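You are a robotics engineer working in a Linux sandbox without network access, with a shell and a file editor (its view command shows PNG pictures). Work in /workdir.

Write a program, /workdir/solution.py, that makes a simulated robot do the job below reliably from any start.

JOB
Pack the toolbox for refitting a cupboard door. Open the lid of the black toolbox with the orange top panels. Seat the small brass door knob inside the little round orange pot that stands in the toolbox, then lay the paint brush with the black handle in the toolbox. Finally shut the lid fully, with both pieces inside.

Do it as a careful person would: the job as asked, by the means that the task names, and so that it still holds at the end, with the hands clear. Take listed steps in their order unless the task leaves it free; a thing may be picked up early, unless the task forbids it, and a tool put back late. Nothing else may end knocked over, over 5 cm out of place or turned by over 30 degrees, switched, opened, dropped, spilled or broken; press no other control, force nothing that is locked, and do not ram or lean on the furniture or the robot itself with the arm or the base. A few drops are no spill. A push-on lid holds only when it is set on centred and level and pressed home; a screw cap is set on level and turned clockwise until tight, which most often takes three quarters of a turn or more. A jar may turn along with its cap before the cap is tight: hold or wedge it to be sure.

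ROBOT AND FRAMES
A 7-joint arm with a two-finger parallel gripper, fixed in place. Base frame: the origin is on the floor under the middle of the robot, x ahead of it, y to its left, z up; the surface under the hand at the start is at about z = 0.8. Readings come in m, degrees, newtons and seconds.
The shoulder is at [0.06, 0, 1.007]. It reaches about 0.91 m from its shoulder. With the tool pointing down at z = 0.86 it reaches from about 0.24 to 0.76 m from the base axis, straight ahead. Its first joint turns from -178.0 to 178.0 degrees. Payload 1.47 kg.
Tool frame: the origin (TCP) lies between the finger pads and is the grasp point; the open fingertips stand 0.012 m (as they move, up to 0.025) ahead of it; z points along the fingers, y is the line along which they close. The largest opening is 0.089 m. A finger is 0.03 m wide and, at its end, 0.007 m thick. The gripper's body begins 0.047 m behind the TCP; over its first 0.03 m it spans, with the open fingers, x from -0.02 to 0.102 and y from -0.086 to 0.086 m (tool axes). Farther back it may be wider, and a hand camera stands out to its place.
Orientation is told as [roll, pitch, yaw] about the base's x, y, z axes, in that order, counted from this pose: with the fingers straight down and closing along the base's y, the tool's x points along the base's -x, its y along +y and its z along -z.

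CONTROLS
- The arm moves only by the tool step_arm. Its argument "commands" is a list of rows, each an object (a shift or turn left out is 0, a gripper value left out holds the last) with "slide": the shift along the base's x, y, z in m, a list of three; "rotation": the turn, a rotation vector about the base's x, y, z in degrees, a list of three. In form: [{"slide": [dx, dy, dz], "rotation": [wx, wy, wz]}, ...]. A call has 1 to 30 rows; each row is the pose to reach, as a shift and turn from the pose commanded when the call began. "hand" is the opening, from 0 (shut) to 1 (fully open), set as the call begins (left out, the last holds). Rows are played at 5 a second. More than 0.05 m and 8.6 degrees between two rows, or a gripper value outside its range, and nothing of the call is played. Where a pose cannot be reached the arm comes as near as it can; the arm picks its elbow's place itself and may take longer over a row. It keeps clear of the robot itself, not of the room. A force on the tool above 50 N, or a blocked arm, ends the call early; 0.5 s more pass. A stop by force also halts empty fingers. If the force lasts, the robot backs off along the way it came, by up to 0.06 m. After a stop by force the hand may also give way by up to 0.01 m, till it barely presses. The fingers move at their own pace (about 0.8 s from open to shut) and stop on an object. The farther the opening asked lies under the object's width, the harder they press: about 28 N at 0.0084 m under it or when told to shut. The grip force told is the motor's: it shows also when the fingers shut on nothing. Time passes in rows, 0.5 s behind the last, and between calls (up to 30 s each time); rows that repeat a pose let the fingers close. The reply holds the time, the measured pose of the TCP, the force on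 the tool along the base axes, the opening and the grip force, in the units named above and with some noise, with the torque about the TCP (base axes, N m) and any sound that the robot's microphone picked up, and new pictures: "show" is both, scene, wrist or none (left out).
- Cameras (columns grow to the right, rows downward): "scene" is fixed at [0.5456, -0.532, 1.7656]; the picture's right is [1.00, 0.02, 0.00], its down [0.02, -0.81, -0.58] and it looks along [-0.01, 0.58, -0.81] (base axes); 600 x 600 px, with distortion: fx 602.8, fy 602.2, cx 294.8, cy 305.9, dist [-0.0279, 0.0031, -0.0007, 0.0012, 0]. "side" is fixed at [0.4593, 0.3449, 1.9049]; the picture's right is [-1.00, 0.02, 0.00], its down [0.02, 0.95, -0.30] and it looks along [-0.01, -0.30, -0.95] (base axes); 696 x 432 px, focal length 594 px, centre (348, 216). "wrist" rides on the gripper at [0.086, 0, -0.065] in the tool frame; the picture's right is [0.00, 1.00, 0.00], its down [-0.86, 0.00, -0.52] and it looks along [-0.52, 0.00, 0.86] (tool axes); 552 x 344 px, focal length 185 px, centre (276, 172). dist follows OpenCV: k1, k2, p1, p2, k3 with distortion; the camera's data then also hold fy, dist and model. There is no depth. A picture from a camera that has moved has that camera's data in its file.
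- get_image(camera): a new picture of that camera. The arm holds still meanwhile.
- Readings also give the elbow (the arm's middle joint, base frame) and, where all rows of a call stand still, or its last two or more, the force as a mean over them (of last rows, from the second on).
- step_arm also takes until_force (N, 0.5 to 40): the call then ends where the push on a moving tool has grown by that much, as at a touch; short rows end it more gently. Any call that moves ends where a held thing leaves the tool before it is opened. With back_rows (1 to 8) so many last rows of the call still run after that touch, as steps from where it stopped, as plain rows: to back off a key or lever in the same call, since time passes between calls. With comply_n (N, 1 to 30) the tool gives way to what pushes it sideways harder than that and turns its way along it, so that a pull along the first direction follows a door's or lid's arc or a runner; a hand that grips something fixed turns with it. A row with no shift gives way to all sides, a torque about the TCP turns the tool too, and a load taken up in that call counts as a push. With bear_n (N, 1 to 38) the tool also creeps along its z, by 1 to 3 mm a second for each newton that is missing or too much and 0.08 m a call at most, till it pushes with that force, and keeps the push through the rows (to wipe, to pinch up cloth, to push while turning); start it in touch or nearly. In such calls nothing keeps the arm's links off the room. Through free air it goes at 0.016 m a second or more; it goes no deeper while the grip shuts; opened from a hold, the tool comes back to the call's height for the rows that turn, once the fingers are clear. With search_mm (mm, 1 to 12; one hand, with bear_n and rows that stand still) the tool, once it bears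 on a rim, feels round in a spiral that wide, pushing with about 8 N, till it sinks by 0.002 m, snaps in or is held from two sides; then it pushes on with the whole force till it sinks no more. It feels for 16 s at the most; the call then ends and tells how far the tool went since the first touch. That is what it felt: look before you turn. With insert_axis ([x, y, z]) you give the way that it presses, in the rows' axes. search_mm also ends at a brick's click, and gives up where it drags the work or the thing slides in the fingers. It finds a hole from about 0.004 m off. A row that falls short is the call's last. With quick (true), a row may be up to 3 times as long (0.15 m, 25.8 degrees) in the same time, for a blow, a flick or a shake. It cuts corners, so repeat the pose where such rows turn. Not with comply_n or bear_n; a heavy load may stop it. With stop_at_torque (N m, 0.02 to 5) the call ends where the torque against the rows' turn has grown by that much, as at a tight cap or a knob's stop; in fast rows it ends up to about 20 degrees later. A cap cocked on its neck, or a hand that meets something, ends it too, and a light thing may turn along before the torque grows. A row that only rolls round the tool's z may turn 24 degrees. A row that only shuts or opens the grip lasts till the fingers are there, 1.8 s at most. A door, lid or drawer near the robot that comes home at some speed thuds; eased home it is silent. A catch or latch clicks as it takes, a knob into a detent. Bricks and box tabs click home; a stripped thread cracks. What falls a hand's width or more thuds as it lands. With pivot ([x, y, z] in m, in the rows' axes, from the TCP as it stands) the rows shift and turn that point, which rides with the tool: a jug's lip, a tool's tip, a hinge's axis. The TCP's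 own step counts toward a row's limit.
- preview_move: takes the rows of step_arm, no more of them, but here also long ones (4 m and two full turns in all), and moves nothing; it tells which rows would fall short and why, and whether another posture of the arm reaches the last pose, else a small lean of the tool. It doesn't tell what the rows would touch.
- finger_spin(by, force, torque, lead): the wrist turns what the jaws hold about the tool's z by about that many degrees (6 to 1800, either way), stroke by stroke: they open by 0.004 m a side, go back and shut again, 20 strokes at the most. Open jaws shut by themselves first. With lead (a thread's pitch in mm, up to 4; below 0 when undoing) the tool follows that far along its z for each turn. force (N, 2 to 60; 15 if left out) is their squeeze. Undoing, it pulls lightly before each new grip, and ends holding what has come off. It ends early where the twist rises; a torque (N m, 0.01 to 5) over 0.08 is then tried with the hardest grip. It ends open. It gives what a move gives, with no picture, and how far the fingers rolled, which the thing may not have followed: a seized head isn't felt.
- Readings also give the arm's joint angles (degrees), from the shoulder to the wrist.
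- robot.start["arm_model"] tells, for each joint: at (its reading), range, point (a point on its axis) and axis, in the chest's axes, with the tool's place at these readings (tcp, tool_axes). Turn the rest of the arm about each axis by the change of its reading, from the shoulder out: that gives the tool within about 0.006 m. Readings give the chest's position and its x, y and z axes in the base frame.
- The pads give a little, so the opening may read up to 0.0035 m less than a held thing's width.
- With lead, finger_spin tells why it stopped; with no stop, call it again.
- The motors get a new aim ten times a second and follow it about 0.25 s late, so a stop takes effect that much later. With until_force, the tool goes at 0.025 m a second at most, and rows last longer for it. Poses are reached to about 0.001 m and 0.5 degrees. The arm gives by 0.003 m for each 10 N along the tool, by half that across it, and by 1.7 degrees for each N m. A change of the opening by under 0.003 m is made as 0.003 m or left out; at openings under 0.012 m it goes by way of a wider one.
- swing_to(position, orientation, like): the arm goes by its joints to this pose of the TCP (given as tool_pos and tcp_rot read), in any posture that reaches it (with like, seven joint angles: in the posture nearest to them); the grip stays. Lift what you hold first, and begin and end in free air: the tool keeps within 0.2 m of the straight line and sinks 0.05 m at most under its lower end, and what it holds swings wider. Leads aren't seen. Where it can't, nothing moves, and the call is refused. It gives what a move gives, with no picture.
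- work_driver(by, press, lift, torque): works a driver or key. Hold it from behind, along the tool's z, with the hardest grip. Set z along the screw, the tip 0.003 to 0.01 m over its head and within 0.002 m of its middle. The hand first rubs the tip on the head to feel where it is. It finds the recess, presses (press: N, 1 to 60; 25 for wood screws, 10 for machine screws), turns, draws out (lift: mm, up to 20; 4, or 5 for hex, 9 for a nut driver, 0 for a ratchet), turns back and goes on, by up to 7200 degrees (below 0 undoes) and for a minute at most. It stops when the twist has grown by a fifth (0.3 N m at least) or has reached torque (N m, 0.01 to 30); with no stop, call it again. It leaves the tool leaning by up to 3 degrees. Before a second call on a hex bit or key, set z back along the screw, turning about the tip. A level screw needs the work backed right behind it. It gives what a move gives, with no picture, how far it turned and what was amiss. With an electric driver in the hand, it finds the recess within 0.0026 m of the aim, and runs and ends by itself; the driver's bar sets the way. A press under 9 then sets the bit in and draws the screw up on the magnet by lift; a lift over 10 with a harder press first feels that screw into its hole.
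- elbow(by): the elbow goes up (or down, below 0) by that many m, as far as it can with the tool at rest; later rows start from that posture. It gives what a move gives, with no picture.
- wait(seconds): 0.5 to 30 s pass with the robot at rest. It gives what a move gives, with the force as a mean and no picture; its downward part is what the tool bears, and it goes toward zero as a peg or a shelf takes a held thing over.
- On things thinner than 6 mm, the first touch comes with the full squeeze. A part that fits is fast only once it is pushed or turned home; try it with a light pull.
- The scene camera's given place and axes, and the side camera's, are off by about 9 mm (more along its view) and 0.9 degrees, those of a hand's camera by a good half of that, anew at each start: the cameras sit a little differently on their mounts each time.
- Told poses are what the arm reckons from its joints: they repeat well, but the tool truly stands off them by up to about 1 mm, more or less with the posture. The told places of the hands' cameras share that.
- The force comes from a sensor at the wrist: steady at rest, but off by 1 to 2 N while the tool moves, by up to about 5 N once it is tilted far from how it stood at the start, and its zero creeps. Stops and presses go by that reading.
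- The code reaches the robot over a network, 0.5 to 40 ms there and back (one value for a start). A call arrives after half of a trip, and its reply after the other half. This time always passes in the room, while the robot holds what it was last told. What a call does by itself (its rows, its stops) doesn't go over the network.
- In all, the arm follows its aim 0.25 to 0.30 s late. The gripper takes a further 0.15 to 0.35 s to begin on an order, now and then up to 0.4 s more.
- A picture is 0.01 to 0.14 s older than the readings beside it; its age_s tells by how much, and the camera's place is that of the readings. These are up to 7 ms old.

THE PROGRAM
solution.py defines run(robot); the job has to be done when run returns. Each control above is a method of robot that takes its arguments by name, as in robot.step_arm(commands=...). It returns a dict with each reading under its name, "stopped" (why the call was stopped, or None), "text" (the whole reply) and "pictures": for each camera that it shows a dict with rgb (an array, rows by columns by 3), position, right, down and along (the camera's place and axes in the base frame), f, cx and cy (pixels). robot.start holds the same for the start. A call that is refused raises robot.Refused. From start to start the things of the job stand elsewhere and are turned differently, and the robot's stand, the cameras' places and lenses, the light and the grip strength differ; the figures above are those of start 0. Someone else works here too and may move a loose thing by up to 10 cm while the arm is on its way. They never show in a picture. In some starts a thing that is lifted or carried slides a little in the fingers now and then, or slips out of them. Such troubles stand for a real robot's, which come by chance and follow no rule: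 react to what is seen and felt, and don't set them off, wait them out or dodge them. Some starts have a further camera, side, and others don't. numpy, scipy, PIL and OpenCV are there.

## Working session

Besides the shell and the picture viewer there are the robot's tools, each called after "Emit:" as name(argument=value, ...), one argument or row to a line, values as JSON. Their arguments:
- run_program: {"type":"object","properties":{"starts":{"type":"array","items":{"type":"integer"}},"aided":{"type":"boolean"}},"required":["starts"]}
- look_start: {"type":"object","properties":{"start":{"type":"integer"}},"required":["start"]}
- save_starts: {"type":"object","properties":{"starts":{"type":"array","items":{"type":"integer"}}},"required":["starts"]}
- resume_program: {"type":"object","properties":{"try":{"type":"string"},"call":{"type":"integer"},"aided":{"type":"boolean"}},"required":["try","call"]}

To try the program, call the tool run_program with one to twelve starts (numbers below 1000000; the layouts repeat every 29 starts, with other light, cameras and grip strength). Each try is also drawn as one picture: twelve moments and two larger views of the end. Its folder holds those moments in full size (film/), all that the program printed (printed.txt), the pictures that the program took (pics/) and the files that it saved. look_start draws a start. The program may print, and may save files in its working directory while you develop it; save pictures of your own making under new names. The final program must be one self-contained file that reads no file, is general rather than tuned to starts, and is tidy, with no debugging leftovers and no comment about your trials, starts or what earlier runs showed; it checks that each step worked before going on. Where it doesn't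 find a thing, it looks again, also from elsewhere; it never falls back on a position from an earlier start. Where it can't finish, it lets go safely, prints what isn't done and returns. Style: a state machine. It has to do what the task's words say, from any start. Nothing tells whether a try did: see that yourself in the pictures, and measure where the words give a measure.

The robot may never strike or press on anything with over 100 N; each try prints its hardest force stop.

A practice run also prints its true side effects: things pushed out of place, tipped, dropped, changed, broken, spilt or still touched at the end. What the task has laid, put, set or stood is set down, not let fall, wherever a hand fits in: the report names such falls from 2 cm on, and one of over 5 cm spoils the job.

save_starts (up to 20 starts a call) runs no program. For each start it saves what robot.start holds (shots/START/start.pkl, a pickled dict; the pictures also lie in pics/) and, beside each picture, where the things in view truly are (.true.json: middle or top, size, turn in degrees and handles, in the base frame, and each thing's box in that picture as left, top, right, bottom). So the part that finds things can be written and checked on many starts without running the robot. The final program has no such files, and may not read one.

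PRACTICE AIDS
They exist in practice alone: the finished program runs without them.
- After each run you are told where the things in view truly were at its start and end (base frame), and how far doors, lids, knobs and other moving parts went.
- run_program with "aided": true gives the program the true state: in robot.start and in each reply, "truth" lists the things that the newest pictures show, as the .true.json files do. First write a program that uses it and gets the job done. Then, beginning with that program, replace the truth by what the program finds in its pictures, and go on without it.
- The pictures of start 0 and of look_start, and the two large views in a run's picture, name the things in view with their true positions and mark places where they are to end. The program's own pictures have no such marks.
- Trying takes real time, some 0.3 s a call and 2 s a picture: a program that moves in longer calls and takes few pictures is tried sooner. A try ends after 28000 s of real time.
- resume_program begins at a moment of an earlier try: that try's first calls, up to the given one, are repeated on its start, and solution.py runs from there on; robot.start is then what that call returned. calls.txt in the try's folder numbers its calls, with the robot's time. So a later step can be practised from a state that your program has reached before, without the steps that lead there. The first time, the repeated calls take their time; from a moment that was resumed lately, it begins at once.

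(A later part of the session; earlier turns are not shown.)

```bash
cd /workdir/my; cat src/c_arm.py src/d_box.py
```

```text
# ---------------------------------------------------------------- pictures

class View:
    """A picture from the hand camera, with the camera's pose corrected by its measured mounting error."""

    def __init__(self, picture, reading):
        self.rgb = np.asarray(picture["rgb"]).astype("f4")
        self.told_place = np.array(picture["position"], float)
        u, _, v = np.linalg.svd(np.column_stack([picture[k] for k in ("right", "down", "along")]))
        self.told_axes = u @ v
        self.focal = picture["f"]
        self.middle = np.array([picture["cx"], picture["cy"]], float) - 0.5
        self.mount(np.zeros(6))
        self.visible = self.past_the_hand(reading)

    def mount(self, error):
        self.place = self.told_place + self.told_axes @ error[:3]
        self.axes = self.told_axes @ Rotation.from_rotvec(error[3:]).as_matrix()

    def project(self, points):
        local = (points - self.place) @ self.axes
        return self.middle + self.focal * local[..., :2] / np.maximum(local[..., 2:], 1e-3)

    def past_the_hand(self, reading):
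        """Mask of the pixels that the gripper does not cover."""
        opening, axes = max(reading["width"], 0), tool_axes(reading)
        tip, (out, back) = fingertip(opening), knuckle(opening)
        mask = np.ones(self.rgb.shape[:2], "u1")
        finger = [(x, opening / 2 + y, tip - z) for x, y, z in zip(*combinations([-.016, .016], [0, .012], [0, .04]))]
        link = [(x, y, z) for x in (-.012, .012) for y, z in ((opening / 2, tip - .035), (out + .002, back + .004),
                                                               (opening / 2 + .02, tip - .035), (out, -.08), (0, -.05))]
        palm = list(zip(*combinations([-.02, .03], [-.052, .052], [-.046, -.08])))
        for part in (finger, link, palm):
            for side in (1, -1):
                pixels = self.project(reading["tool_pos"] + (np.array(part) * [1, side, 1]) @ axes.T)
                cv2.fillConvexPoly(mask, cv2.convexHull(pixels.clip(-3000, 3000).astype("i4")), 0)
        return cv2.erode(mask, np.ones((15, 15), "u1"))

    def without(self, corners):
        """A copy of the view in which the convex solid with these corners is masked out."""
        view, depth = copy.copy(self), (corners - self.place) @ self.axes[:, 2]
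        view.visible = self.visible.copy()
        if (depth > 0.02).sum() > 2:
            outline = self.project(corners[depth > 0.02]).clip(-3000, 3000).astype("i4")
            cv2.fillConvexPoly(view.visible, cv2.convexHull(outline), 0)
        return view

    def sample(self, points, image=None):
        """Values of the picture at a 2-D array of points in the room, and which of them are in view."""
        pixels = self.project(points).astype("f4")
        values = cv2.remap(self.rgb if image is None else image, pixels, None, cv2.INTER_LINEAR,
                           borderMode=cv2.BORDER_REPLICATE)
        return values, cv2.remap(self.visible, pixels, None, cv2.INTER_NEAREST) > 0


# ---------------------------------------------------------------- driving the arm

HAND_DOWN = np.diag([-1.0, 1.0, -1.0])


def tool_axes(reading):
    return Rotation.from_euler("xyz", reading["tcp_rot"], degrees=True).as_matrix() @ HAND_DOWN


class Arm:
    """The robot's controls in terms of absolute poses."""

    def __init__(self, robot, room):
        self.robot, self.room = robot, room
        self.mount_error = np.zeros(6)
        self.load = None
        self.note(robot.start)

    def note(self, reading, aim=None):
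        """Takes in a reply. The next rows count from the aim if the tool got there, else from where it is."""
        self.reading = reading
        self.q = rad(reading["joint angles"])
        self.opening = max(reading["width"], 0.0)
        self.force = np.array(reading["wrist_force"], float)
        self.tcp = np.array(reading["tool_pos"], float)
        self.stopped = reading.get("stopped")
        arrived = aim is not None and not self.stopped and np.linalg.norm(aim[0] - self.tcp) < 0.01
        self.place, self.axes = aim if arrived else (self.tcp, tool_axes(reading))
        return arrived

    def follow(self, poses, step=0.03, angle=7.0, **options):
        """Moves the tool straight from pose to pose; tells whether it arrived."""
        rows, (place, axes) = [], (self.place, self.axes)
        for goal, goal_axes in poses:
            spin = Rotation.from_matrix(goal_axes @ axes.T).as_rotvec()
            count = int(max(np.linalg.norm(goal - place) / step, np.linalg.norm(spin) / rad(angle)) + 0.999) or 1
            rows += [(place + t * (goal - place), turn(spin, t) @ axes) for t in np.arange(1, count + 1) / count]
            place, axes = goal, goal_axes
        for first in range(0, len(rows), 30):
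            part = rows[first:first + 30]
            commands = [{"slide": (p - self.place).tolist(),
                         "rotation": Rotation.from_matrix(a @ self.axes.T).as_rotvec(degrees=True).tolist()}
                        for p, a in part]
            if not self.note(self.robot.step_arm(commands=commands, **options), part[-1]):
                return False
        return True

    def move(self, place, axes=None, **options):
        return self.follow([(np.asarray(place, float), self.axes if axes is None else axes)], **options)

    def set_opening(self, opening):
        reading = self.robot.step_arm(commands=[{}], hand=float(np.clip(opening / FULL_OPENING, 0, 1)))
        self.note(reading, (self.place, self.axes))
        return self.opening

    def rest_force(self):
        self.note(self.robot.wait(seconds=0.5), (self.place, self.axes))
        return self.force

    def swing(self, goal):
        """One short move in joint space; where the robot refuses it, the tool is led along the same curve."""
        _, _, place, axes = forward(goal)
        orientation = Rotation.from_matrix(axes @ HAND_DOWN).as_euler("xyz", degrees=True)
        try:
            reading = self.robot.swing_to(position=place.tolist(), orientation=orientation.tolist(),
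                                          like=np.degrees(goal).tolist())
            self.note(reading, (place, axes))
        except self.robot.Refused:
            self.follow(zip(*forward(np.linspace(self.q, goal, 9)[1:])[2:]), step=0.045)
        if self.stopped:
            raise Setback("the arm was stopped on its way: %s" % self.stopped)

    def off_posture(self, q):
        centres, _ = ball_centres(np.array([q, self.q]), hand_balls(self.opening))
        return np.linalg.norm(centres[0] - centres[1], axis=1).max()

    def travel(self, goal):
        """Takes the arm to a posture along a clear route."""
        for _ in range(4):
            waypoints = route(self.room, self.q, goal, self.opening, self.load)
            if waypoints is None:
                raise Setback("no clear route for the arm")
            legs, last = [], self.q
            for point in waypoints:
                count = int(np.max(np.abs(point - last) / rad([45, 35, 45, 45, 60, 50, 100]))) + 1
                legs += list(np.linspace(last, point, count + 1)[1:])
                last = point
            for leg in legs:
                self.swing(leg)
                if self.off_posture(leg) > 0.07:
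                    break
            else:
                return
        raise Setback("the arm did not take the planned posture")

    def photo(self):
        view = View(self.robot.get_image(camera="wrist")["pictures"]["wrist"], self.reading)
        view.mount(self.mount_error)
        return view

    def look(self, target, distance, headings=None):
        """Takes a picture of a point from about that distance, with open fingers, from a pose nearby."""
        headings = rad(np.arange(0, 360, 30)) if headings is None else headings
        heading, pitch, roll, scale = combinations(headings, rad([-30, -15, 0, 15, 30, 45]), rad([0, -20, 20]), [1.0, 1.3])
        sight = hand_frame(heading, pitch, roll)[..., 2]
        axes = hand_frame(heading, pitch + CAMERA_LEAN - rad(15), roll)
        place = target - distance * scale[:, None] * sight - apply(axes, CAMERA_PLACE)
        cost = 3 * (1 + sight[:, 2]) + scale
        if self.room.box is not None:
            rays = target + np.linspace(0.1, 1, 25)[:, None, None] * (place + apply(axes, CAMERA_PLACE) - target)
            higher = rays[..., 2] > target[2] + 0.05
            cost += 3 * ((self.room.box.distances(rays, self.room.box.lid)[0] < 0.02) & higher).any(0)
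        found = motions(self.room, [(place, axes, {"opening": FULL_OPENING, "load": self.load})], cost, self.q,
                        enough=0.05, swivels=(0,))
        if not found:
            raise Setback("no pose to look from")
        self.travel(found[0][1][0])
        if self.load is None and self.opening < FULL_OPENING - 0.005:
            self.set_opening(FULL_OPENING)
        return self.photo()


# ---------------------------------------------------------------- finding the toolbox

def warmth(rgb):
    """How orange a colour is, whatever its brightness."""
    return (rgb[..., 0] - rgb[..., 2]) / (rgb.sum(-1) + 40)


def patch(centre, reach, step):
    """A square grid of level points about a centre."""
    x, y = np.meshgrid(*[np.arange(-reach, reach + step / 2, step)] * 2)
    return np.stack([x, y, 0 * x], -1) + centre


def mosaic(views, points):
    """Colours at a grid of points: the median over the views that show them, NaN where none does."""
    colours, seen = (np.array(a) for a in zip(*[view.sample(points) for view in views]))
    colours = np.sort(np.where(seen[..., None], colours, np.nan), axis=0)
    count = seen.sum(0)[None, ..., None]
    return sum(np.take_along_axis(colours, np.maximum(count - k, 0) // 2, 0)[0] for k in (0, 1)) / 2


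def lid_samples():
    """Points in the lid's frame on the orange panels and on the dark top around them."""
    x, y = combinations([-.175, -.135, -.095, .095, .135, .175], [-.06, -.02, .02, .06])
    on = np.stack([x, y - HINGE[1], np.full_like(x, PANEL_TOP)], -1)
    x, y = np.hstack([combinations([-.175, -.135, -.095, .095, .135, .175], [-.09, .09]),
                      combinations([-.203, -.066, .066, .203], [-.06, 0, .06])])
    return on, np.stack([x, y - HINGE[1], np.full_like(x, PANEL_TOP - 0.003)], -1)


def search_panels(views, poses, lid):
    """The one of these box poses whose panels fall best on orange, and the contrast found there."""
    axes = turn(UP, poses[:, 2])
    means = []
    for samples in lid_samples():
        local = HINGE + samples @ turn([-1, 0, 0], lid).T
        points = np.swapaxes(axes @ local.T, 1, 2) + (poses * [1, 1, 0])[:, None]
        total, count = 0.0, 4.0
        for view in views:
            values, seen = view.sample(points, np.minimum(warmth(view.rgb), 0.25))
            total, count = total + (values * seen).sum(1), count + seen.sum(1)
        means.append(total / count)
    contrast = means[0] - means[1]
    return Toolbox(*poses[contrast.argmax()], lid), contrast.max()


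def poses_near(pose, reach, step, yaws):
    shifts = np.arange(-reach, reach + step / 2, step)
    return pose + np.column_stack(combinations(shifts, shifts, rad(yaws)))


def find_shut_box(views):
    """Rough pose of the shut toolbox anywhere in the views, up to a half turn; None if it is not there."""
    points = GRID + (HINGE[2] + PANEL_TOP - BENCH) * UP
    orange = np.nan_to_num(warmth(mosaic(views, points))).clip(0, 0.25).astype("f4")
    best = (0.0, None)
    for yaw in rad(np.arange(0, 180, 4)):
        x, y, _ = np.moveaxis(np.abs(patch(0, 0.24, CELL) @ turn(UP, yaw)), -1, 0)
        panel = (x > PANEL_INNER) & (x < PANEL_OUTER) & (y < PANEL_HALF)
        rest = (x < 0.21) & (y < 0.11) & ~panel
        score = cv2.filter2D(orange, -1, panel / panel.sum() - rest / rest.sum())
        if score.max() > best[0]:
            best = (score.max(), Toolbox(*points.reshape(-1, 3)[score.argmax(), :2], yaw))
    return best[1] if best[0] > 0.09 else None


def panel_marks():
    """Points on the panels' edges and ribs in the lid's frame, with the line's direction and outward normal."""
    marks = []
    for side in (1, -1):
        for x in side * np.linspace(PANEL_INNER + 0.018, PANEL_OUTER - 0.018, 6):
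            marks += [(x, y, RIB_TOP, 1, 0, 0, 0, 0, 0) for y in (-RIB_PITCH, 0, RIB_PITCH)]
            marks += [(x, s * PANEL_HALF, PANEL_TOP, 1, 0, 0, 0, s, 0) for s in (1, -1)]
        for y in (-0.061, -0.052, -0.026, -0.014, 0.014, 0.026, 0.052, 0.061):
            marks += [(side * x, y, PANEL_TOP, 0, 1, 0, side * s, 0, 0) for x, s in ((PANEL_INNER, -1), (PANEL_OUTER, 1))]
    marks = np.array(marks)
    return marks[:, :3] - [0, HINGE[1], 0], marks[:, 3:6], marks[:, 6:]


def measure_marks(view, box, reach):
    """Where the panels' edges and ribs show in a view, searched within reach pixels of where they should."""
    local, along, outward = panel_marks()
    points = box.on_lid(local)
    pixels = view.project(points)
    tangent = unit(view.project(box.on_lid(local + 0.001 * along)) - pixels)
    normal = tangent[:, ::-1] * [-1, 1]
    is_rib = ~outward.any(1)
    normal[((view.project(box.on_lid(local + 0.001 * outward)) - pixels) * normal).sum(1) < 0] *= -1
    offsets = np.arange(-reach - 3, reach + 3.01, 0.25)
    zoom = np.clip(0.22 / np.abs((points - view.place) @ view.axes[:, 2]), 1, 3)[:, None]
    line = pixels[:, None] + offsets[:, None] * (zoom * normal)[:, None]
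    red = sum(ndimage.map_coordinates(view.rgb[..., 0], np.moveaxis(line + k * tangent[:, None], -1, 0)[::-1], order=1)
              for k in (-1, 0, 1)) / 3
    response = np.where(is_rib[:, None], 12 * ndimage.gaussian_filter1d(red, 6, order=2),
                        -ndimage.gaussian_filter1d(red, 3, order=1))
    peak = response[:, 12:-12].argmax(1) + 12
    before, top, after = (response[np.arange(len(peak)), peak + k] for k in (-1, 0, 1))
    offset = offsets[peak] + 0.125 * (before - after) / np.minimum(before - 2 * top + after, -1e-9)
    facing = unit(view.place - points) @ box.lid_axes()[:, 2] > 0.45
    good = view.sample(points[None])[1][0] & facing & (top > 2.5) & (np.abs(offset) < reach - 0.3)
    return local[good], (pixels + offset[:, None] * zoom * normal)[good], (normal / zoom)[good]


def fit_box(views, box, mount_error=None, free_lid=False):
    """Refines the box's pose on the panels' edges; given a mount error to start from, it refines that too.

    Returns the box (None if too few edges fit) and the mount error.
    """
    start = np.concatenate([box.pose(), [box.lid], np.zeros(6) if mount_error is None else mount_error])
    free = np.array([True] * 3 + [free_lid] + [mount_error is not None] * 6)
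    values = start.copy()

    def model(chosen):
        values[free] = chosen
        if mount_error is not None:
            for view in views:
                view.mount(values[4:])
        return Toolbox(*values[:4])

    def misfit(chosen):
        trial = model(chosen)
        gaps = [((view.project(trial.on_lid(local)) - pixels) * normal).sum(1)
                for view, (local, pixels, normal) in zip(views, marks)]
        return np.concatenate(gaps + [5 * (values - start)])

    for reach in (7, 5, 3, 2):
        marks = [measure_marks(view, model(values[free]), reach) for view in views]
        result = least_squares(misfit, values[free], loss="cauchy", f_scale=0.15 * reach, x_scale=1e-3, max_nfev=15)
        box = model(result.x)
    fitting = (np.abs(result.fun[:-len(start)]) < 0.7).sum()
    return (box if fitting >= 30 and fitting > 0.6 * len(result.fun) else None), values[4:]


def lid_in_place(view, box):
    """Whether a close view shows the panels within a few mm of where this pose of the box puts them."""
    local, pixels, normal = measure_marks(view, box, 7)
    near = np.abs(((view.project(box.on_lid(local)) - pixels) * normal).sum(1)) < 4.5
    return near.sum() >= 6 and near.mean() > 0.75


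def facing_right_way(views, box):
    """The panels look the same after a half turn; the handle, which lies towards the front, tells which way it is."""
    x, y = np.meshgrid(np.linspace(-0.04, 0.04, 17), np.linspace(-0.014, 0.014, 15))
    strip = HANDLE + np.stack([x, y, 0 * x], -1)
    options, relief = [box, Toolbox(*box.pose() + [0, 0, np.pi])], [0.0, 0.0]
    for view in views:
        samples = [view.sample(option.on_lid(strip)) for option in options]
        if all(seen.all() for _, seen in samples):
            for i, (colours, _) in enumerate(samples):
                relief[i] += np.abs(np.diff(np.log(colours.mean((1, 2)) + 10))).sum()
    return options[int(np.argmax(relief))], max(relief) / (min(relief) + 1e-6)
```

```bash
cd /workdir/my; cat src/e_room.py src/f_things.py
```

```text
# ---------------------------------------------------------------- mapping the things on the bench

def texture(view):
    """Fine detail of a picture at even contrast, with a fourth channel that counts it as seen."""
    red, green, blue = np.moveaxis(np.log(view.rgb + 25), -1, 0)
    channels = np.dstack([(red + green + blue) / 3, 2 * (red - blue), 2 * (green - red)])
    detail = cv2.GaussianBlur(channels, (0, 0), 0.9) - cv2.GaussianBlur(channels, (0, 0), 2.5)
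    detail /= np.sqrt(cv2.GaussianBlur((detail ** 2).sum(-1), (0, 0), 3) + 0.015 ** 2)[..., None]
    return np.dstack([detail, np.ones_like(red)]) * cv2.erode(view.visible, np.ones((5, 5), "u1"))[..., None]


def agreement(views, levels):
    """Plane sweep: how well the views agree on the detail in each grid cell, at each height."""
    textures, step, colour = [texture(view) for view in views], CELL / 2, np.array([[1.0, 1, 1, 0]])
    size, scores = (2 * GRID.shape[1], 2 * GRID.shape[0]), []
    for z in levels:
        total, squares = np.zeros(size[::-1] + (4,), "f4"), np.zeros(size[::-1], "f4")
        for view, detail in zip(views, textures):
            lens = np.array([[view.focal, 0, view.middle[0]], [0, view.focal, view.middle[1]], [0, 0, 1]])
            corner = GRID[0, 0] + [-step / 2, -step / 2, z - BENCH] - view.place
            warp = lens @ view.axes.T @ np.column_stack([[step, 0, 0], [0, step, 0], corner])
            flat = cv2.warpPerspective(detail, warp, size, flags=cv2.WARP_INVERSE_MAP | cv2.INTER_LINEAR)
            total += flat
            squares += cv2.transform(flat * flat, colour)
        pairs = cv2.GaussianBlur(total[..., 3] * (total[..., 3] - 1) + 4, (0, 0), 1.5)
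        score = cv2.GaussianBlur(cv2.transform(total * total, colour) - squares, (0, 0), 1.5) / pairs
        scores.append(cv2.resize(score, None, fx=0.5, fy=0.5, interpolation=cv2.INTER_AREA))
    return np.array(scores)


def ramp(values, low, high):
    return np.clip((values - low) / (high - low), 0, 1)


def tones(rgb, grey):
    """Brightness, warmth and hue (0 red, 1 yellow) of colours, measured against the lid's dark grey."""
    red, green, blue = np.moveaxis(np.nan_to_num(rgb) / grey, -1, 0)
    total = red + green + blue
    return total / 3, (red - blue) / (total + 0.7), (green - blue) / np.maximum(red - blue, 0.02)


def disc(radius, step):
    return (np.linalg.norm(patch(0, np.ceil(radius / step) * step, step), axis=-1) <= radius).astype("f4")


def disc_contrast(image, radius, rim, step):
    """Mean of an image over a disc about each pixel, and its mean over the ring around that."""
    outer = disc(radius + rim, step)
    inner = disc(radius, step)
    inner = np.pad(inner, (len(outer) - len(inner)) // 2)
    return [cv2.filter2D(image.astype("f4"), -1, k / k.sum()) for k in (inner, outer - inner)]


def past_the_box(views, box):
    corners = box.to_base(np.column_stack(combinations([-.218, .218], [-.118, .118], [BENCH, RIM + 0.045])))
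    return [view.without(corners) for view in views]


def past_the_robot(views):
    column = SHOULDER + rings((0.11, -0.3), (0.11, 0.1))
    stand = np.column_stack(combinations([-0.16, 0.18], [-0.15, 0.24], [0.3, 0.75]))
    return [view.without(column).without(stand) for view in views]


def map_heights(views, box, grey):
    """Heights of the things around the toolbox, from the plane sweep and from the dark mouths of open tubs."""
    levels = np.arange(BENCH - 3 * CELL, TALLEST + 3 * CELL, CELL)
    scores = agreement(past_the_robot(views), levels)
    peaks = (scores > 0.15) & (scores > 0.8 * scores.max(0))
    labels, count = ndimage.label(peaks)
    mass = ndimage.sum(scores - 0.15, labels, np.arange(count + 1))
    found = (peaks & (mass[labels] > 2.0)).any(0) & (scores.argmax(0) < len(levels) - 2)
    heights = np.where(found, levels[scores.argmax(0)], BENCH).clip(BENCH)
    labels, _ = ndimage.label(ndimage.binary_dilation(heights > LOW_THINGS))
    heights[(np.bincount(labels.ravel())[labels] < 28) & (heights > LOW_THINGS)] = BENCH
    tall = ndimage.binary_closing(heights > BENCH + 0.17, disc(0.09, CELL))
    heights[tall] = np.maximum(heights[tall], BENCH + 0.2)

    brightness = tones(mosaic(views, GRID + 0.085 * UP), grey)[0]
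    inside, around = disc_contrast((brightness > 0.05) & (brightness < 0.4), 0.07, 0.03, CELL)
    score = inside - around
    if score.max() > 0.5:
        tub = np.linalg.norm(GRID - GRID.reshape(-1, 3)[score.argmax()], axis=-1) < 0.08
        heights[tub] = BENCH + 0.088
    heights[(box.footprint_distance(GRID) < 0.012) | (GRID_RADIUS < 0.15)] = BENCH
    seen = sum(view.sample(GRID + 0.1 * UP)[1].astype(int) for view in views)
    return np.where((seen < 2) & (GRID_RADIUS > 0.24), TALLEST, heights)


class Bench:
    """Plan of the bench top: how far each grid cell lies inside its edge, where it is bare, and where things lie."""

    def __init__(self, views, box, grey):
        self.heights = map_heights(views, box, grey)
        views = past_the_box(views, box)
        dark, seen = 0, 0
        for view in views:
            colours, visible = view.sample(GRID)
            brightness, warm, _ = tones(colours, grey)
            dark = dark + (visible & (brightness < 1.8) & (np.abs(warm) < 0.03))
            seen = seen + visible
        self.bare = (seen >= 2) & (dark > 0.6 * seen) & (self.heights < BENCH + 0.02)
        labels, _ = ndimage.label(ndimage.binary_opening(self.bare & (dark > 0.75 * seen), disc(0.02, CELL)))
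        beside = labels[(box.footprint_distance(GRID) < 0.08) & (GRID_RADIUS > 0.25) & (labels > 0)]
        top = np.isin(labels, beside) & (GRID_RADIUS > 0.25) | (box.footprint_distance(GRID) < -0.08)
        area = np.zeros(top.shape, "u1")
        cv2.fillConvexPoly(area, cv2.convexHull(np.argwhere(top)[:, ::-1].astype("i4")), 1)
        self.depth = ndimage.distance_transform_edt(area) * CELL
        brightness, warm, _ = tones(mosaic(views, GRID + 0.008 * UP), grey)
        nearby = ndimage.binary_dilation(area, disc(0.016, CELL))
        self.low = nearby & (warm > 0.07) & (box.footprint_distance(GRID) > 0)
        self.paper = (area > 0) & (brightness > 2) & (np.abs(warm) < 0.03) & (self.heights < BENCH + 0.02)


# ---------------------------------------------------------------- finding the knob, the brush and the pot

def brass(rgb, grey):
    brightness, warm, hue = tones(rgb, grey)
    return ramp(warm, 0.03, 0.07) * ramp(hue, 0.52, 0.62) * (hue < 1.15) * (brightness > 0.6)


def orange(rgb, grey):
    brightness, warm, hue = tones(rgb, grey)
    return ramp(warm, 0.07, 0.14) * ramp(hue, 0.5, 0.42)


def knob_candidates(views, centre, reach, grey):
    """Middles of small round brass patches at the height of centre, best first."""
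    step = 0.003
    points = patch(centre, reach, step)
    colours = mosaic(views, points)
    brightness, warm, _ = tones(colours, grey)
    image = np.where(np.isnan(colours[..., 0]), 0.2, brass(colours, grey))
    rich = image * ramp(warm + 0.04 * ramp(brightness, 2.5, 3.2), 0.09, 0.13)
    score = disc_contrast(rich, 0.015, 0.01, step)[0] - 2.5 * disc_contrast(image, 0.027, 0.02, step)[1]
    peaks = (score == ndimage.maximum_filter(score, 21)) & (score > 0.4)
    return points[peaks][np.argsort(-score[peaks])]


KNOB_HEAD, KNOB_WIDTH = 0.029, 0.032
KNOB = rings((0.0152, 0.0), (0.0152, 0.003), (0.0162, 0.028), (0.0145, 0.032), (0.008, 0.035))
POT_RADIUS, POT_HEIGHT = 0.033, 0.044
POT = rings((0.0315, 0.0), (0.0335, POT_HEIGHT))
COMPASS = level(rad(np.arange(0, 360, 15.0)))[:, :2]


class Round:
    """A solid of revolution that stands on a level surface, or lies on it with its top towards heading."""

    def __init__(self, shape, place, heading=None):
        self.shape, self.place, self.heading = shape, np.asarray(place, float), heading
        self.upright = heading is None

    def points(self):
        if self.upright:
            return self.place + self.shape
        lying = (self.shape - UP * self.shape[:, 2].max() / 2) @ (turn(UP, self.heading) @ turn([0, 1, 0], np.pi / 2)).T
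        return self.place + lying - UP * lying[:, 2].min()


def outline(view, strength, seed, size):
    """Extent, in each compass direction of the picture, of the coloured patch at a point; None if there is none."""
    pixel = view.project(seed)
    span = size * view.focal / max((seed - view.place) @ view.axes[:, 2], 0.02)
    rows, columns = np.indices(strength.shape)
    distance = np.hypot(columns - pixel[0], rows - pixel[1]) / span
    mask = cv2.morphologyEx((strength > 0.4).astype("u1"), cv2.MORPH_OPEN, np.ones((2, 2), "u1")) * (distance < 1.05)
    labels, _ = ndimage.label(cv2.dilate(mask, np.ones((3, 3), "u1")))
    mask = (mask > 0) & np.isin(labels, labels[(distance < 0.45) & (mask > 0)])
    if mask.sum() < 0.2 * span ** 2 or view.visible[distance < 0.5].sum() < 0.7 * span ** 2:
        return None
    return (np.argwhere(mask)[:, ::-1] @ COMPASS.T).max(0) + 0.3


def fit_round(views, strength, shape, seed, floor, grey, may_lie=True):
    """Fits a standing or lying solid to its outlines in the views. Returns it and its misfit in m, or None."""
    size = 2 * np.abs(shape[:, 0]).max()
    seen = [(view, outline(view, strength(view.rgb, grey), seed, 1.1 * size)) for view in views]
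    seen = [(view, extent) for view, extent in seen if extent is not None]
    if not seen:
        return None

    def solid(values):
        return Round(shape, [values[0], values[1], floor], *values[2:])

    def misfit(values):
        points = solid(values).points()
        gaps = []
        for view, extent in seen:
            gap = extent - (view.project(points) @ COMPASS.T).max(0)
            gaps.append((gap - np.clip(np.median(gap), 0, 3)) * ((seed - view.place) @ view.axes[:, 2]) / view.focal)
        return np.concatenate(gaps)

    best = None
    for heading in [[]] + [[h] for h in rad(np.arange(0, 360, 45)) if may_lie]:
        result = least_squares(misfit, [*seed[:2], *heading], loss="cauchy", f_scale=0.002, max_nfev=20,
                               x_scale=[0.01, 0.01, 0.3][:2 + len(heading)])
        error = np.abs(result.fun).mean()
        if best is None or error * (1.5 if heading else 1) < best[2]:
            best = (solid(result.x), error, error * (1.5 if heading else 1))
    return best[:2]


def floor_under(box, point):
    return FLOOR if box.footprint_distance(point) < -0.01 else BENCH


def find_knob(view, near, reach, box, grey):
    """The knob within reach of a point, or None."""
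    for seed in knob_candidates([view], near * [1, 1, 0] + (BENCH + 0.026) * UP, reach + 0.05, grey)[:3]:
        fitted = fit_round([view], brass, KNOB, seed, floor_under(box, seed), grey, may_lie=False)
        if fitted and fitted[1] < 0.0028 and np.linalg.norm((seed - near)[:2]) < reach:
            return fitted[0]
    return None


def knob_share(views, pot, grey):
    """How much of a knob-sized patch in the pot looks like brass, in the view that shows most."""
    points = patch(pot.place + 0.032 * UP, 0.034, 0.002)
    mouth = np.linalg.norm((points - pot.place)[..., :2], axis=-1) < 0.02
    return max(disc_contrast(brass(mosaic([view], points), grey), 0.012, 0.004, 0.002)[0][mouth].max() for view in views)


def floor_points(box, height, step=0.002):
    x, y = np.meshgrid(np.arange(-0.194, 0.195, step), np.arange(-0.094, 0.095, step))
    return box.to_base(np.stack([x, y, np.full_like(x, height)], -1))


def find_pot(views, box, grey):
    """The orange pot in the open toolbox, standing or lying; None if it does not show."""
    points = floor_points(box, FLOOR + POT_HEIGHT / 2)
    share = disc_contrast(orange(mosaic(views, points), grey), 0.028, 0.01, 0.002)[0]
    if share.max() < 0.55:
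        return None
    fitted = fit_round(views, orange, POT, points[share > 0.95 * share.max()].mean(0), FLOOR, grey)
    return fitted[0] if fitted and fitted[1] < 0.004 else None


def find_contents(views, box, pot, grey):
    """The pot and the tool beside it as solids (end, end, radius, top) in the box's frame."""
    ends = box.to_local(pot.points()).reshape(2, -1, 3).mean(1)
    solids = [(ends[0], ends[1] + 0.05 * UP * pot.upright, POT_RADIUS + 0.001, pot.points()[:, 2].max())]
    middle = pot.points().mean(0)
    points = floor_points(box, FLOOR + 0.016)
    colours = mosaic([view.without(middle + 1.25 * (pot.points() - middle)) for view in views], points)
    local = box.to_local(points)
    coloured = local[ndimage.binary_opening(orange(colours, grey) > 0.5, np.ones((3, 3)))]
    if len(coloured) < 20:
        return solids
    centre = coloured.mean(0)
    along = np.linalg.svd(coloured - centre, full_matrices=False)[2][0]
    first, last = np.percentile((coloured - centre) @ along, [0.5, 99.5])
    solids.append((centre + (first + 0.012) * along, centre + (last - 0.011) * along, 0.0165, RIM))
    brightness = tones(colours, grey)[0]
    shiny = local[brightness > 1.35 * ndimage.median_filter(brightness, 15) + 0.1] - centre
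    reach = shiny[np.abs(shiny @ np.cross(UP, along)) < 0.007] @ along
    side = 1 if (reach > last + 0.01).sum() > (reach < first - 0.01).sum() else -1
    return solids + [(centre, centre + side * 0.15 * along, 0.004, RIM)]


BRUSH_EDGE = np.array([(-0.110, 0.007), (-0.05, 0.0105), (-0.01, 0.007), (0.009, 0.0245), (0.11, 0.0245)])
BRUSH_BANDS = (0.0245, 0.0545, 0.094)
BRUSH_THICKNESS = 0.016


class Brush:
    """The black-handled brush lying flat; its x runs from the handle to the bristles."""

    def __init__(self, place, yaw):
        self.place, self.yaw, self.axes = np.asarray(place, float), yaw, turn(UP, yaw)

    def points(self):
        return self.place + brush_outline() @ self.axes.T


def brush_outline():
    x, side = combinations(np.linspace(-0.11, 0.11, 23), [-1, 0, 1])
    return np.column_stack([x, side * np.interp(x, *BRUSH_EDGE.T), 0 * x])


def place_points(poses, points):
    """Points of a thing's own frame, for each of its poses (x, y, z, yaw)."""
    return np.swapaxes(turn(UP, poses[:, 3]) @ points.T, 1, 2) + poses[:, None, :3]


def brush_candidates(views, centre, reach, grey, least=0.6):
    """Brushes lying at the height of centre, best first: brown bristles, a steel band, then a black handle."""
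    step = 0.003
    points = patch(centre + 0.012 * UP, reach, step)
    brightness, warm, _ = tones(mosaic(views, points), grey)
    brown = ramp(warm, 0.035, 0.065) * ramp(warm, 0.16, 0.13) * ramp(brightness, 2.7, 2.2)
    steel = ramp(brightness, 1.2, 1.7) * (0.3 + 0.7 * ramp(warm, 0.01, -0.008)) * ramp(warm, 0.05, 0.02)
    black = ramp(brightness, 1.9, 1.45) * ramp(np.abs(warm), 0.06, 0.03) * (brightness > 0.05)
    parts = [(brown, [.062, .075, .088], [-.007, .007]), (brown, [.062, .088], [-.018, .018]),
             (steel, [.032, .04, .047], [-.018, 0]), (steel, [.032, .04, .047], [0, .018]),
             (black, [.009, .018], [-.017, 0, .017]), (black, [-.1, -.08, -.06], [0]), (black, [-.04, -.02, -.005], [0]),
             (1 - brown, [.104], [-.018, 0, .018]), (1 - brown, [.062, .088], [-.033, .033])]
    inside, around = disc_contrast(brown, 0.021, 0.018, step)
    likely = (inside - around).ravel()
    order = np.argsort(-likely)[:1200]
    seeds = points.reshape(-1, 3)[order[likely[order] > 0.35]]
    if not len(seeds):
        return []
    index, yaw = combinations(np.arange(len(seeds)), rad(np.arange(0, 360, 5)))
    poses = np.column_stack([seeds[index] - 0.075 * level(yaw) - 0.012 * UP, yaw])
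    score = 1.0
    for image, xs, ys in parts:
        cells = (place_points(poses, np.column_stack(combinations(xs, ys, [0.0]))) - points[0, 0]) / step
        score = score * ndimage.map_coordinates(image, [cells[..., 1], cells[..., 0]], order=1).mean(1)
    found = []
    while score.max() > least and len(found) < 3:
        best = poses[score.argmax()]
        found.append(Brush(best[:3], best[3]))
        score[(np.linalg.norm(poses[:, :2] - best[:2], axis=1) < 0.04) & (np.abs(wrap(poses[:, 3] - best[3])) < 0.6)] = 0
    return found


def fit_brush(views, brush):
    """Refines a brush's pose on its outline and on the bands across its head."""
    x, side = combinations(np.r_[np.linspace(-0.1, -0.02, 9), -0.003, 0.003, np.linspace(0.014, 0.09, 8)], [-1, 1])
    band, y = combinations(BRUSH_BANDS, np.linspace(-0.02, 0.02, 5))
    marks = np.vstack([np.column_stack([x, side * np.interp(x, *BRUSH_EDGE.T), 0.01 + 0 * x]),
                       np.column_stack([band, y, 0.014 + 0 * y])])
    normals = np.array([[0, 1, 0]] * len(x) + [[1, 0, 0]] * len(y))
    pose = np.array([*brush.place, brush.yaw])
    for step in (0.002, 0.0007):
        offsets = step * np.arange(-4, 5)
        poses = pose + np.column_stack(combinations(offsets, offsets, [0], 12 * offsets))
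        score = 0
        for view in views:
            (a, seen), (b, _) = (view.sample(place_points(poses, marks + s * (0.001 + step / 2) * normals)) for s in (1, -1))
            change = np.linalg.norm(np.log((a + 10) / (b + 10)), axis=-1)
            score = score + np.where(seen.all(0), np.sqrt(change), 0).sum(1)
        pose = poses[np.argmax(score)] if np.max(score) > 0 else pose
    return Brush(pose[:3], pose[3])


def find_brush(view, near, reach, box, grey):
    found = brush_candidates([view], near * [1, 1, 0] + floor_under(box, near) * UP, reach + 0.1, grey)
    return fit_brush([view], found[0]) if found else None


def looks_the_same(first, second, brush):
    """Whether two views agree on the strip where the brush lay."""
    x, y = np.meshgrid(np.arange(-0.125, 0.125, 0.002), np.arange(-0.03, 0.031, 0.002))
    points = brush.place + np.stack([x, y, 0.011 + 0 * x], -1) @ brush.axes.T
    (a, seen), (b, also_seen) = first.sample(points), second.sample(points)
    a, b = (np.log(cv2.blur(colours, (3, 3))[seen & also_seen].mean(-1) + 15) for colours in (a, b))
    return len(a) > 300 and np.corrcoef(a, b)[0, 1] > 0.75
```

```bash
cd /workdir/my; cat src/h_plan.py src/j_job.py src/x_dev.py
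```

```text
# ---------------------------------------------------------------- ways to work the lid

HANDLE_OPENING = 0.027
HANDLE_DEPTH = fingertip(HANDLE_THICKNESS) - 0.010
STAND_OFF = 0.035


def handle_pose(box, grip, lid, back=0.0):
    """Tool pose on the handle. grip: shift along the bar, side of the camera, lean along the bar, and the lean
    across it with the lid shut and open; between those the bar rolls in the fingers."""
    shift, side, along, shut, opened = grip
    axes = box.lid_axes(lid) @ turn([1, 0, 0], shut + (opened - shut) * lid / LID_OPEN) @ hand_frame(side, along)
    bar = box.on_lid(HANDLE + np.multiply.outer(shift, [1, 0, 0]), lid)
    return bar - (HANDLE_DEPTH + back) * axes[..., 2], axes


def plan_handle(room, now=None):
    """Grip and postures (from open to shut) for swinging the lid by its handle, or None."""
    grips = np.array(combinations([0, -0.025, 0.025], [0, np.pi], rad([-30, -15, 0, 15, 30, 42, 54, 64]),
                                  rad([-45, -25, 0, 25, 45]), rad([-20, 0, 20, 35, 45, 54])))
    shift, _, along, shut, opened = grips
    cost = 6 * np.abs(shift) + 0.5 * along ** 2 + 0.3 * (shut ** 2 + opened ** 2) + 0.25 * np.abs(opened - shut)
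    steps = [(105, 0), (105, STAND_OFF), (105, 0), (85, 0), (65, 0), (45, 0), (22, 0), (0, 0), (0, STAND_OFF)]
    stations = [(*handle_pose(room.box, grips, rad(lid), back),
                 {"opening": HANDLE_OPENING if lid in (0, 105) else HANDLE_THICKNESS, "lid": rad(lid), "close": True,
                  "on_handle": True}) for lid, back in steps]
    found = motions(room, stations, cost, now, swivels=(0, 35, -35, 70, -70))
    return (grips[:, found[0][0]], found[0][1][1:], found[0][2]) if found else None


# ---------------------------------------------------------------- ways to pick and place

KNOB_OPENING, KNOB_RELEASE, KNOB_DEPTH = 0.056, 0.038, 0.007
BRUSH_OPENING, BRUSH_RELEASE, BRUSH_WIDTH = 0.034, 0.027, 0.021
PITCHES = rad([-42, -30, -20, -10, 0, 10, 20, 30, 42, 54, 64])
BRUSH_GRIPS = np.array([-0.035, -0.06, -0.085])


class Move:
    """A planned reach: the tool's pose at the thing, the pose above it, and the arm's posture there."""

    def __init__(self, stations, index, track, cost, **details):
        self.place, self.axes = (part[index] for part in stations[0][:2])
        self.above, self.opening = stations[-1][0][index], stations[0][2]["opening"]
        self.posture, self.cost = track[-1], cost
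        self.__dict__.update({name: values[index] for name, values in details.items()})


def reaches(room, place, axes, opening, lift, cost, now, **details):
    """The straight reaches down to these tool poses that the arm can make, cheapest first."""
    arguments = {"opening": opening, "close": True}
    stations = [(place + share * lift, axes, arguments) for share in (0, 0.45, 1)]
    return [Move(stations, *found, **details) for found in motions(room, stations, cost, now)]


def tip_drop(axes, opening):
    """How far the lowest corner of the fingertips lies below their middle."""
    return 0.015 * np.abs(axes[..., 2, 0]) + (opening / 2 + 0.007) * np.abs(axes[..., 2, 1])


def pick_lift(room, point, axes):
    if room.box.footprint_distance(point) < 0:
        return 0.14 * UP
    return 0.09 * unit(1.5 * UP - axes[..., 2])


def mismatch_cost(places, pitch, weight):
    """Cost of the best of these ways to set a thing down, for each pitch of the hand that it is picked with."""
    if not places:
        return np.full(np.shape(pitch), 9.0)
    costs, pitches = np.array([(move.cost, move.pitch) for move in places]).T
    return (costs + weight * (pitches - pitch[:, None]) ** 2).min(1)


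def knob_picks(room, knob, now, places):
    heading, pitch = combinations(rad(np.arange(0, 360, 15)), PITCHES)
    axes = hand_frame(heading, pitch)
    place = knob.place + KNOB_HEAD * UP - (fingertip(KNOB_WIDTH) - KNOB_DEPTH) * axes[..., 2]
    cost = 0.5 * pitch ** 2 + 0.3 * np.maximum(-pitch, 0) + mismatch_cost(places, pitch, 2.0)
    return reaches(room, place, axes, KNOB_OPENING, pick_lift(room, knob.place, axes), cost, now, pitch=pitch)


def knob_places(room, pot, now=None, held=None):
    """Ways to hold the knob in the pot's mouth; held is the pitch of the hand that picked it."""
    heading, pitch, roll = combinations(room.box.yaw + rad(np.arange(0, 360, 15)), PITCHES, rad([0, -10, 10, -20, 20]))
    axes = hand_frame(heading, pitch, roll)
    tilt = 0 * pitch if held is None else pitch - held
    middle = 0.011 * hand_frame(heading, tilt, roll)[..., 2] - KNOB_DEPTH * axes[..., 2]
    tips = pot.place - middle * [1, 1, 0] + (POT_HEIGHT + 0.002 + tip_drop(axes, KNOB_RELEASE))[:, None] * UP
    cost = 1.5 * pitch ** 2 + 5 * roll ** 2 + 2 * tilt ** 2
    return reaches(room, tips - fingertip(KNOB_WIDTH) * axes[..., 2], axes, KNOB_RELEASE, 0.125 * UP, cost, now, pitch=pitch)


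def brush_picks(room, brush, now, places):
    grip, side, pitch, roll = combinations(BRUSH_GRIPS, [0, np.pi], PITCHES, rad([0, -8, 8, -16, 16, -24, 24, -32, 32]))
    axes = hand_frame(brush.yaw + side, pitch, roll)
    depth = (BRUSH_THICKNESS / 2 - 0.001 - tip_drop(axes, BRUSH_RELEASE)) / -axes[:, 2, 2]
    point = brush.place + grip[:, None] * brush.axes[:, 0] + BRUSH_THICKNESS / 2 * UP
    place = point - (fingertip(BRUSH_WIDTH) - depth)[:, None] * axes[..., 2]
    cost = 0.8 * pitch ** 2 + 8 * roll ** 2 + 8 * (BRUSH_GRIPS[0] - grip)
    for chosen in ((grip == g) & (side == s) for g, s in zip(*combinations(BRUSH_GRIPS, [0, np.pi]))):
        fitting = [move for move in places if (move.grip, move.side) == (grip[chosen][0], side[chosen][0])]
        cost[chosen] += mismatch_cost(fitting, pitch[chosen], 8.0)
    return reaches(room, place, axes, BRUSH_OPENING, pick_lift(room, brush.place, axes), cost, now,
                   grip=grip, side=side, pitch=pitch, depth=depth)


def brush_beds(room):
    """Poses (x, y, z, yaw) in the box's frame where the brush lies free on the floor, and their room to spare."""
    beds = np.column_stack(combinations(np.arange(-0.075, 0.076, 0.025), np.arange(-0.064, 0.065, 0.004), [FLOOR],
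                                        rad(np.add.outer([0, 180], [0, -7, 7, -15, 15, -25, 25]))))
    points = place_points(beds, brush_outline() + 0.015 * UP)
    walls = np.minimum(0.196 - np.abs(points[..., 0]) - 0.008, 0.096 - np.abs(points[..., 1]))
    spare = np.minimum(walls, room.contents_distance(points)).min(1)
    return beds[spare > 0.005], spare[spare > 0.005]


def brush_places(room, grip, side, pitches, depth, now=None, held=None):
    """Ways to lay the brush on the box's floor with a given grip; held is the pitch of the hand that picked it."""
    beds, spare = brush_beds(room)
    bed, pitch, roll = combinations(np.arange(len(beds)), pitches, rad([0, -7, 7, -14, 14, -21, 21]))
    yaw, tilt = room.box.yaw + beds[bed, 3], 0 * pitch if held is None else pitch - held
    axes = hand_frame(yaw + side, pitch, roll)
    height = np.maximum(BRUSH_THICKNESS / 2 + 0.02 * np.abs(roll), tip_drop(axes, BRUSH_RELEASE) - depth * axes[:, 2, 2])
    point = room.box.to_base(beds[bed, :3]) + grip * level(yaw) + height[:, None] * UP
    place = point - (fingertip(BRUSH_WIDTH) - depth) * axes[..., 2]
    cost = 0.5 * pitch ** 2 + 3 * roll ** 2 + 8 * tilt ** 2 + 1.5 * (1 - np.minimum(spare[bed] / 0.018, 1)) ** 2
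    return reaches(room, place, axes, BRUSH_RELEASE, 0.145 * UP, cost, now, pitch=pitch, grip=grip + 0 * pitch,
                   side=side + 0 * pitch, bed=beds[bed])


def brush_place_options(room):
    return [move for grip, side in zip(*combinations(BRUSH_GRIPS, [0, np.pi]))
            for move in brush_places(room, grip, side, PITCHES, 0.004)]


def knob_load(move, knob):
    return np.append((knob.place + 0.017 * UP - move.place) @ move.axes, 0.024)[None]


def brush_load(move, brush):
    x = np.linspace(-0.1, 0.1, 9)
    centres = brush.place + x[:, None] * brush.axes[:, 0] + BRUSH_THICKNESS / 2 * UP
    return np.column_stack([(centres - move.place) @ move.axes, np.where(x < 0, 0.014, 0.026)])


# ---------------------------------------------------------------- the job

class Job:
    """State machine for the job: each state is a method that returns the next state."""

    def __init__(self, robot):
        self.room = Room()
        self.arm = Arm(robot, self.room)
        self.grey = self.bench = self.knob = self.brush = self.pot = self.grasp = None

    @property
    def box(self):
        return self.room.box

    def survey(self):
        """Photographs the bench from three arcs above it, finds the toolbox and maps the other things."""
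        arm, views = self.arm, []
        side = 1 if arm.tcp[1] < 0 else -1
        for radius, height, pitch, span, count in ((0.33, 1.25, 20, (-90, 66), 7), (0.62, 1.2, 28, (79, -77), 7),
                                                   (0.42, 1.17, -2, (-70, 70), 5)):
            for azimuth in rad(np.linspace(*span, count))[::side]:
                place = SHOULDER * [1, 1, 0] + radius * level(azimuth) + height * UP
                _, q = postures(place[None], hand_frame(azimuth, rad(pitch))[None], (0,))
                arm.travel(q[np.abs(q[:, 6]).argmin()])
                views.append(arm.photo())
        box = find_shut_box(views)
        if box is not None:
            box, arm.mount_error = fit_box(views, box, arm.mount_error)
        if box is None:
            raise Setback("the toolbox was not found")
        self.room.box = box
        close = [arm.look(box.on_lid(HANDLE * [0, 0.8, 0.7]), 0.27, box.yaw + rad(np.array(headings)))
                 for headings in ([90, -90], [35, -35, 145, -145])]
        fitted, arm.mount_error = fit_box(views + close, box, arm.mount_error)
        self.room.box, _ = facing_right_way(views + close, fitted or box)
        self.grey = np.nanmedian(mosaic(views, self.box.on_lid(lid_samples()[1])[None])[0], 0)
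        self.bench = Bench(views, self.box, self.grey)
        self.room.set_heights(self.bench.heights)
        views, middle = past_the_box(views, self.box), np.array([0.3, 0, BENCH])
        self.knob = Round(KNOB, knob_candidates(views, middle + 0.026 * UP, 0.9, self.grey)[0] - 0.026 * UP)
        self.brush = brush_candidates(views, middle, 0.9, self.grey)[0]
        return self.open_lid

    def take_handle(self, grip, posture):
        arm, box = self.arm, self.box
        arm.set_opening(HANDLE_OPENING)
        arm.travel(posture)
        log('in place', lid_in_place(arm.photo(), box))
        if not arm.move(*handle_pose(box, grip, box.lid), until_force=10):
            raise Setback("the fingers met something short of the handle")
        if abs(arm.set_opening(0.011) - HANDLE_THICKNESS) > 0.004:
            raise Setback("the fingers missed the handle")

    def swing_lid(self, grip, goal):
        arm, box = self.arm, self.box
        angles = np.linspace(box.lid, goal, 21)[1:]
        if not goal:
            angles = np.r_[angles[:-1], rad(np.linspace(4.5, -0.5, 11))]
        if not arm.follow([handle_pose(box, grip, lid) for lid in angles], until_force=22):
            raise Setback("the lid did not swing freely")
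        box.lid = goal
        arm.set_opening(HANDLE_OPENING)
        arm.move(*handle_pose(box, grip, goal, STAND_OFF))
        log('in place', lid_in_place(arm.photo(), box))

    def open_lid(self):
        plan = plan_handle(self.room, self.arm.q)
        if plan is None:
            print('no plan')
            return None
        grip, track, cost = plan
        log('grip', np.round(grip * [1000, 57.3, 57.3, 57.3, 57.3]), cost)
        self.take_handle(grip, track[-1])
        self.swing_lid(grip, LID_OPEN)
        return self.inspect

    def inspect(self):
        views = [self.arm.look(self.box.to_base([x, -0.01, FLOOR]), 0.3) for x in (-0.09, 0.09)]
        self.pot = find_pot(views, self.box, self.grey)
        if self.pot is None:
            raise Setback("the pot was not found")
        share = knob_share(views, self.pot, self.grey)
        inside = [find_brush(view, self.box.to_base([0, 0, FLOOR]), 0.12, self.box, self.grey) for view in views]
        log('pot', self.box.to_local(self.pot.place), self.pot.upright, 'knob share', share, 'brush', [b and self.box.to_local(b.place) for b in inside])
        if any(b is not None and self.box.footprint_distance(b.points()).max() < 0 for b in inside):
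            return self.shut_lid
        self.room.contents = find_contents(views, self.box, self.pot, self.grey)
        return self.fetch_knob if share < 0.4 else self.fetch_brush

    def take(self, move, widths, load):
        arm = self.arm
        if not arm.move(move.place, move.axes, until_force=6) and arm.tcp[2] > move.place[2] + 0.004:
            arm.move(move.above)
            raise Setback("the fingers met something on the way down")
        if not widths[0] < arm.set_opening(0) < widths[1]:
            arm.set_opening(move.opening)
            arm.move(move.above)
            raise Setback("the grasp missed")
        arm.load, self.grasp = load, move
        arm.move(move.above, step=0.015)

    def set_down(self, move):
        arm = self.arm
        arm.move(move.place + 0.035 * UP, move.axes, until_force=8)
        arm.move(move.place - 0.003 * UP, step=0.003, until_force=4)
        log('short of place', arm.tcp - move.place)
        arm.set_opening(move.opening)
        arm.load = None
        arm.move(move.above)

    def fetch_knob(self):
        arm = self.arm
        knob = find_knob(arm.look(self.knob.place + 0.02 * UP, 0.28), self.knob.place, 0.15, self.box, self.grey)
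        if knob is None:
            raise Setback("the knob was not found")
        self.room.set_heights(np.where(np.linalg.norm(GRID - knob.place, axis=-1) < 0.04, BENCH, self.room.heights))
        moves = knob_picks(self.room, knob, arm.q, knob_places(self.room, self.pot))
        if not moves:
            raise Setback("the knob is out of reach")
        move = moves[0]
        arm.travel(move.posture)
        arm.set_opening(move.opening)
        seen = find_knob(arm.photo(), knob.place, 0.03, self.box, self.grey)
        log('knob', knob.place, seen and seen.place, 'pitch', np.degrees(move.pitch))
        if seen is None:
            raise Setback("the knob has moved")
        move.place = move.place + seen.place - knob.place
        self.take(move, (0.025, 0.046), knob_load(move, seen))
        return self.seat_knob

    def seat_knob(self):
        arm = self.arm
        moves = knob_places(self.room, self.pot, arm.q, self.grasp.pitch)
        if not moves:
            raise Setback("the pot is out of reach")
        move = moves[0]
        arm.travel(move.posture)
        seen = find_pot([arm.photo()], self.box, self.grey)
        log('pot', self.pot.place, seen and seen.place, 'pitch', np.degrees(move.pitch))
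        self.set_down(move)
        return self.inspect

    def fetch_brush(self):
        arm = self.arm
        view = arm.look(self.brush.place, 0.28)
        brush = find_brush(view, self.brush.place, 0.15, self.box, self.grey)
        if brush is None:
            raise Setback("the brush was not found")
        moves = brush_picks(self.room, brush, arm.q, brush_place_options(self.room))
        if not moves:
            raise Setback("the brush is out of reach")
        move = moves[0]
        arm.travel(move.posture)
        arm.set_opening(move.opening)
        log('brush', brush.place, np.degrees(brush.yaw), looks_the_same(view, arm.photo(), brush), move.grip, move.side, np.degrees([move.pitch, np.arcsin(move.axes[2, 1])]), move.depth)
        self.take(move, (0.01, 0.025), brush_load(move, brush))
        return self.lay_brush

    def lay_brush(self):
        arm, grasp = self.arm, self.grasp
        moves = brush_places(self.room, grasp.grip, grasp.side, grasp.pitch + rad([0, -10, 10, -20, 20]), grasp.depth,
                             arm.q, grasp.pitch)
        if not moves:
            raise Setback("no way to lay the brush in the box")
        move = moves[0]
        arm.travel(move.posture)
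        arm.photo()
        log('bed', move.bed, np.degrees([move.pitch, np.arcsin(move.axes[2, 1])]))
        self.set_down(move)
        return self.inspect

    def shut_lid(self):
        plan = plan_handle(self.room, self.arm.q)
        grip, track, _ = plan
        self.take_handle(grip, track[0])
        self.swing_lid(grip, 0.0)
        return None


def run(robot):
    job = Job(robot)
    state = job.survey
    for _ in range(12):
        if state is None:
            break
        log('STATE', state.__name__)
        try:
            state = state()
        except Setback as trouble:
            print(state.__name__, trouble)
            break


import pickle, faulthandler, time, traceback
LOG=[]; SHOTS=[]; TRUTH=[]; NOW=['']
np.set_printoptions(precision=3,suppress=True,linewidth=200)
def log(*a):
    if a[0]=='STATE': NOW[0]=a[1]
    s=' '.join(str(x) for x in a); LOG.append(s); open('log.txt','a').write(s+'\n')
class Spy:
    def __init__(s,r): s.r=r; s.start=r.start; s.Refused=r.Refused; s.n=0; s.last=r.start
    def __getattr__(s,name):
        f=getattr(s.r,name)
        def g(**k):
            s.n+=1
            try: o=f(**k)
            except s.r.Refused as e: log('  #%d %s REFUSED %s'%(s.n,name,str(e)[:150])); raise
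            if name=='get_image':
                p=dict(o['pictures']['wrist']); p['rgb']=cv2.imencode('.png',np.asarray(p['rgb']))[1]
                SHOTS.append((NOW[0],p,{x:s.last[x] for x in ('tool_pos','tcp_rot','width','joint angles')},o.get('truth'))); log('  #%d photo %d'%(s.n,len(SHOTS)-1))
            else:
                s.last=o; heard=[l for l in o['text'].split('\n') if 'heard' in l]
                if name!='swing_to' or o['stopped'] or heard:
                    log('  #%d t%.0f %s'%(s.n,o['t'],name),len(k.get('commands',[])),{a:round(b,3) for a,b in k.items() if isinstance(b,(int,float))},np.array(o['tool_pos']),'w%.4f'%o['width'],'F',np.round(o['wrist_force'],1),o['stopped'] or '',*heard)
            return o
        return g
_run=run
def run(robot):
    faulthandler.dump_traceback_later(2400,exit=True); t0=time.time(); spy=Spy(robot); J=[]
    init=Job.__init__
    def keep(self,r): J.append(self); init(self,r)
    Job.__init__=keep
    try: _run(spy)
    except Exception: print(traceback.format_exc()[-700:])
    Job.__init__=init
    j=J[0]
    pickle.dump(dict(shots=SHOTS,mount=j.arm.mount_error,box=None if j.box is None else j.box.pose(),grey=j.grey,bench=None if j.bench is None else j.bench.__dict__),open('data.pkl','wb'))
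    print('%.0f s real, %.0f sim'%(time.time()-t0,spy.last['t']))
    faulthandler.cancel_dump_traceback_later()
```

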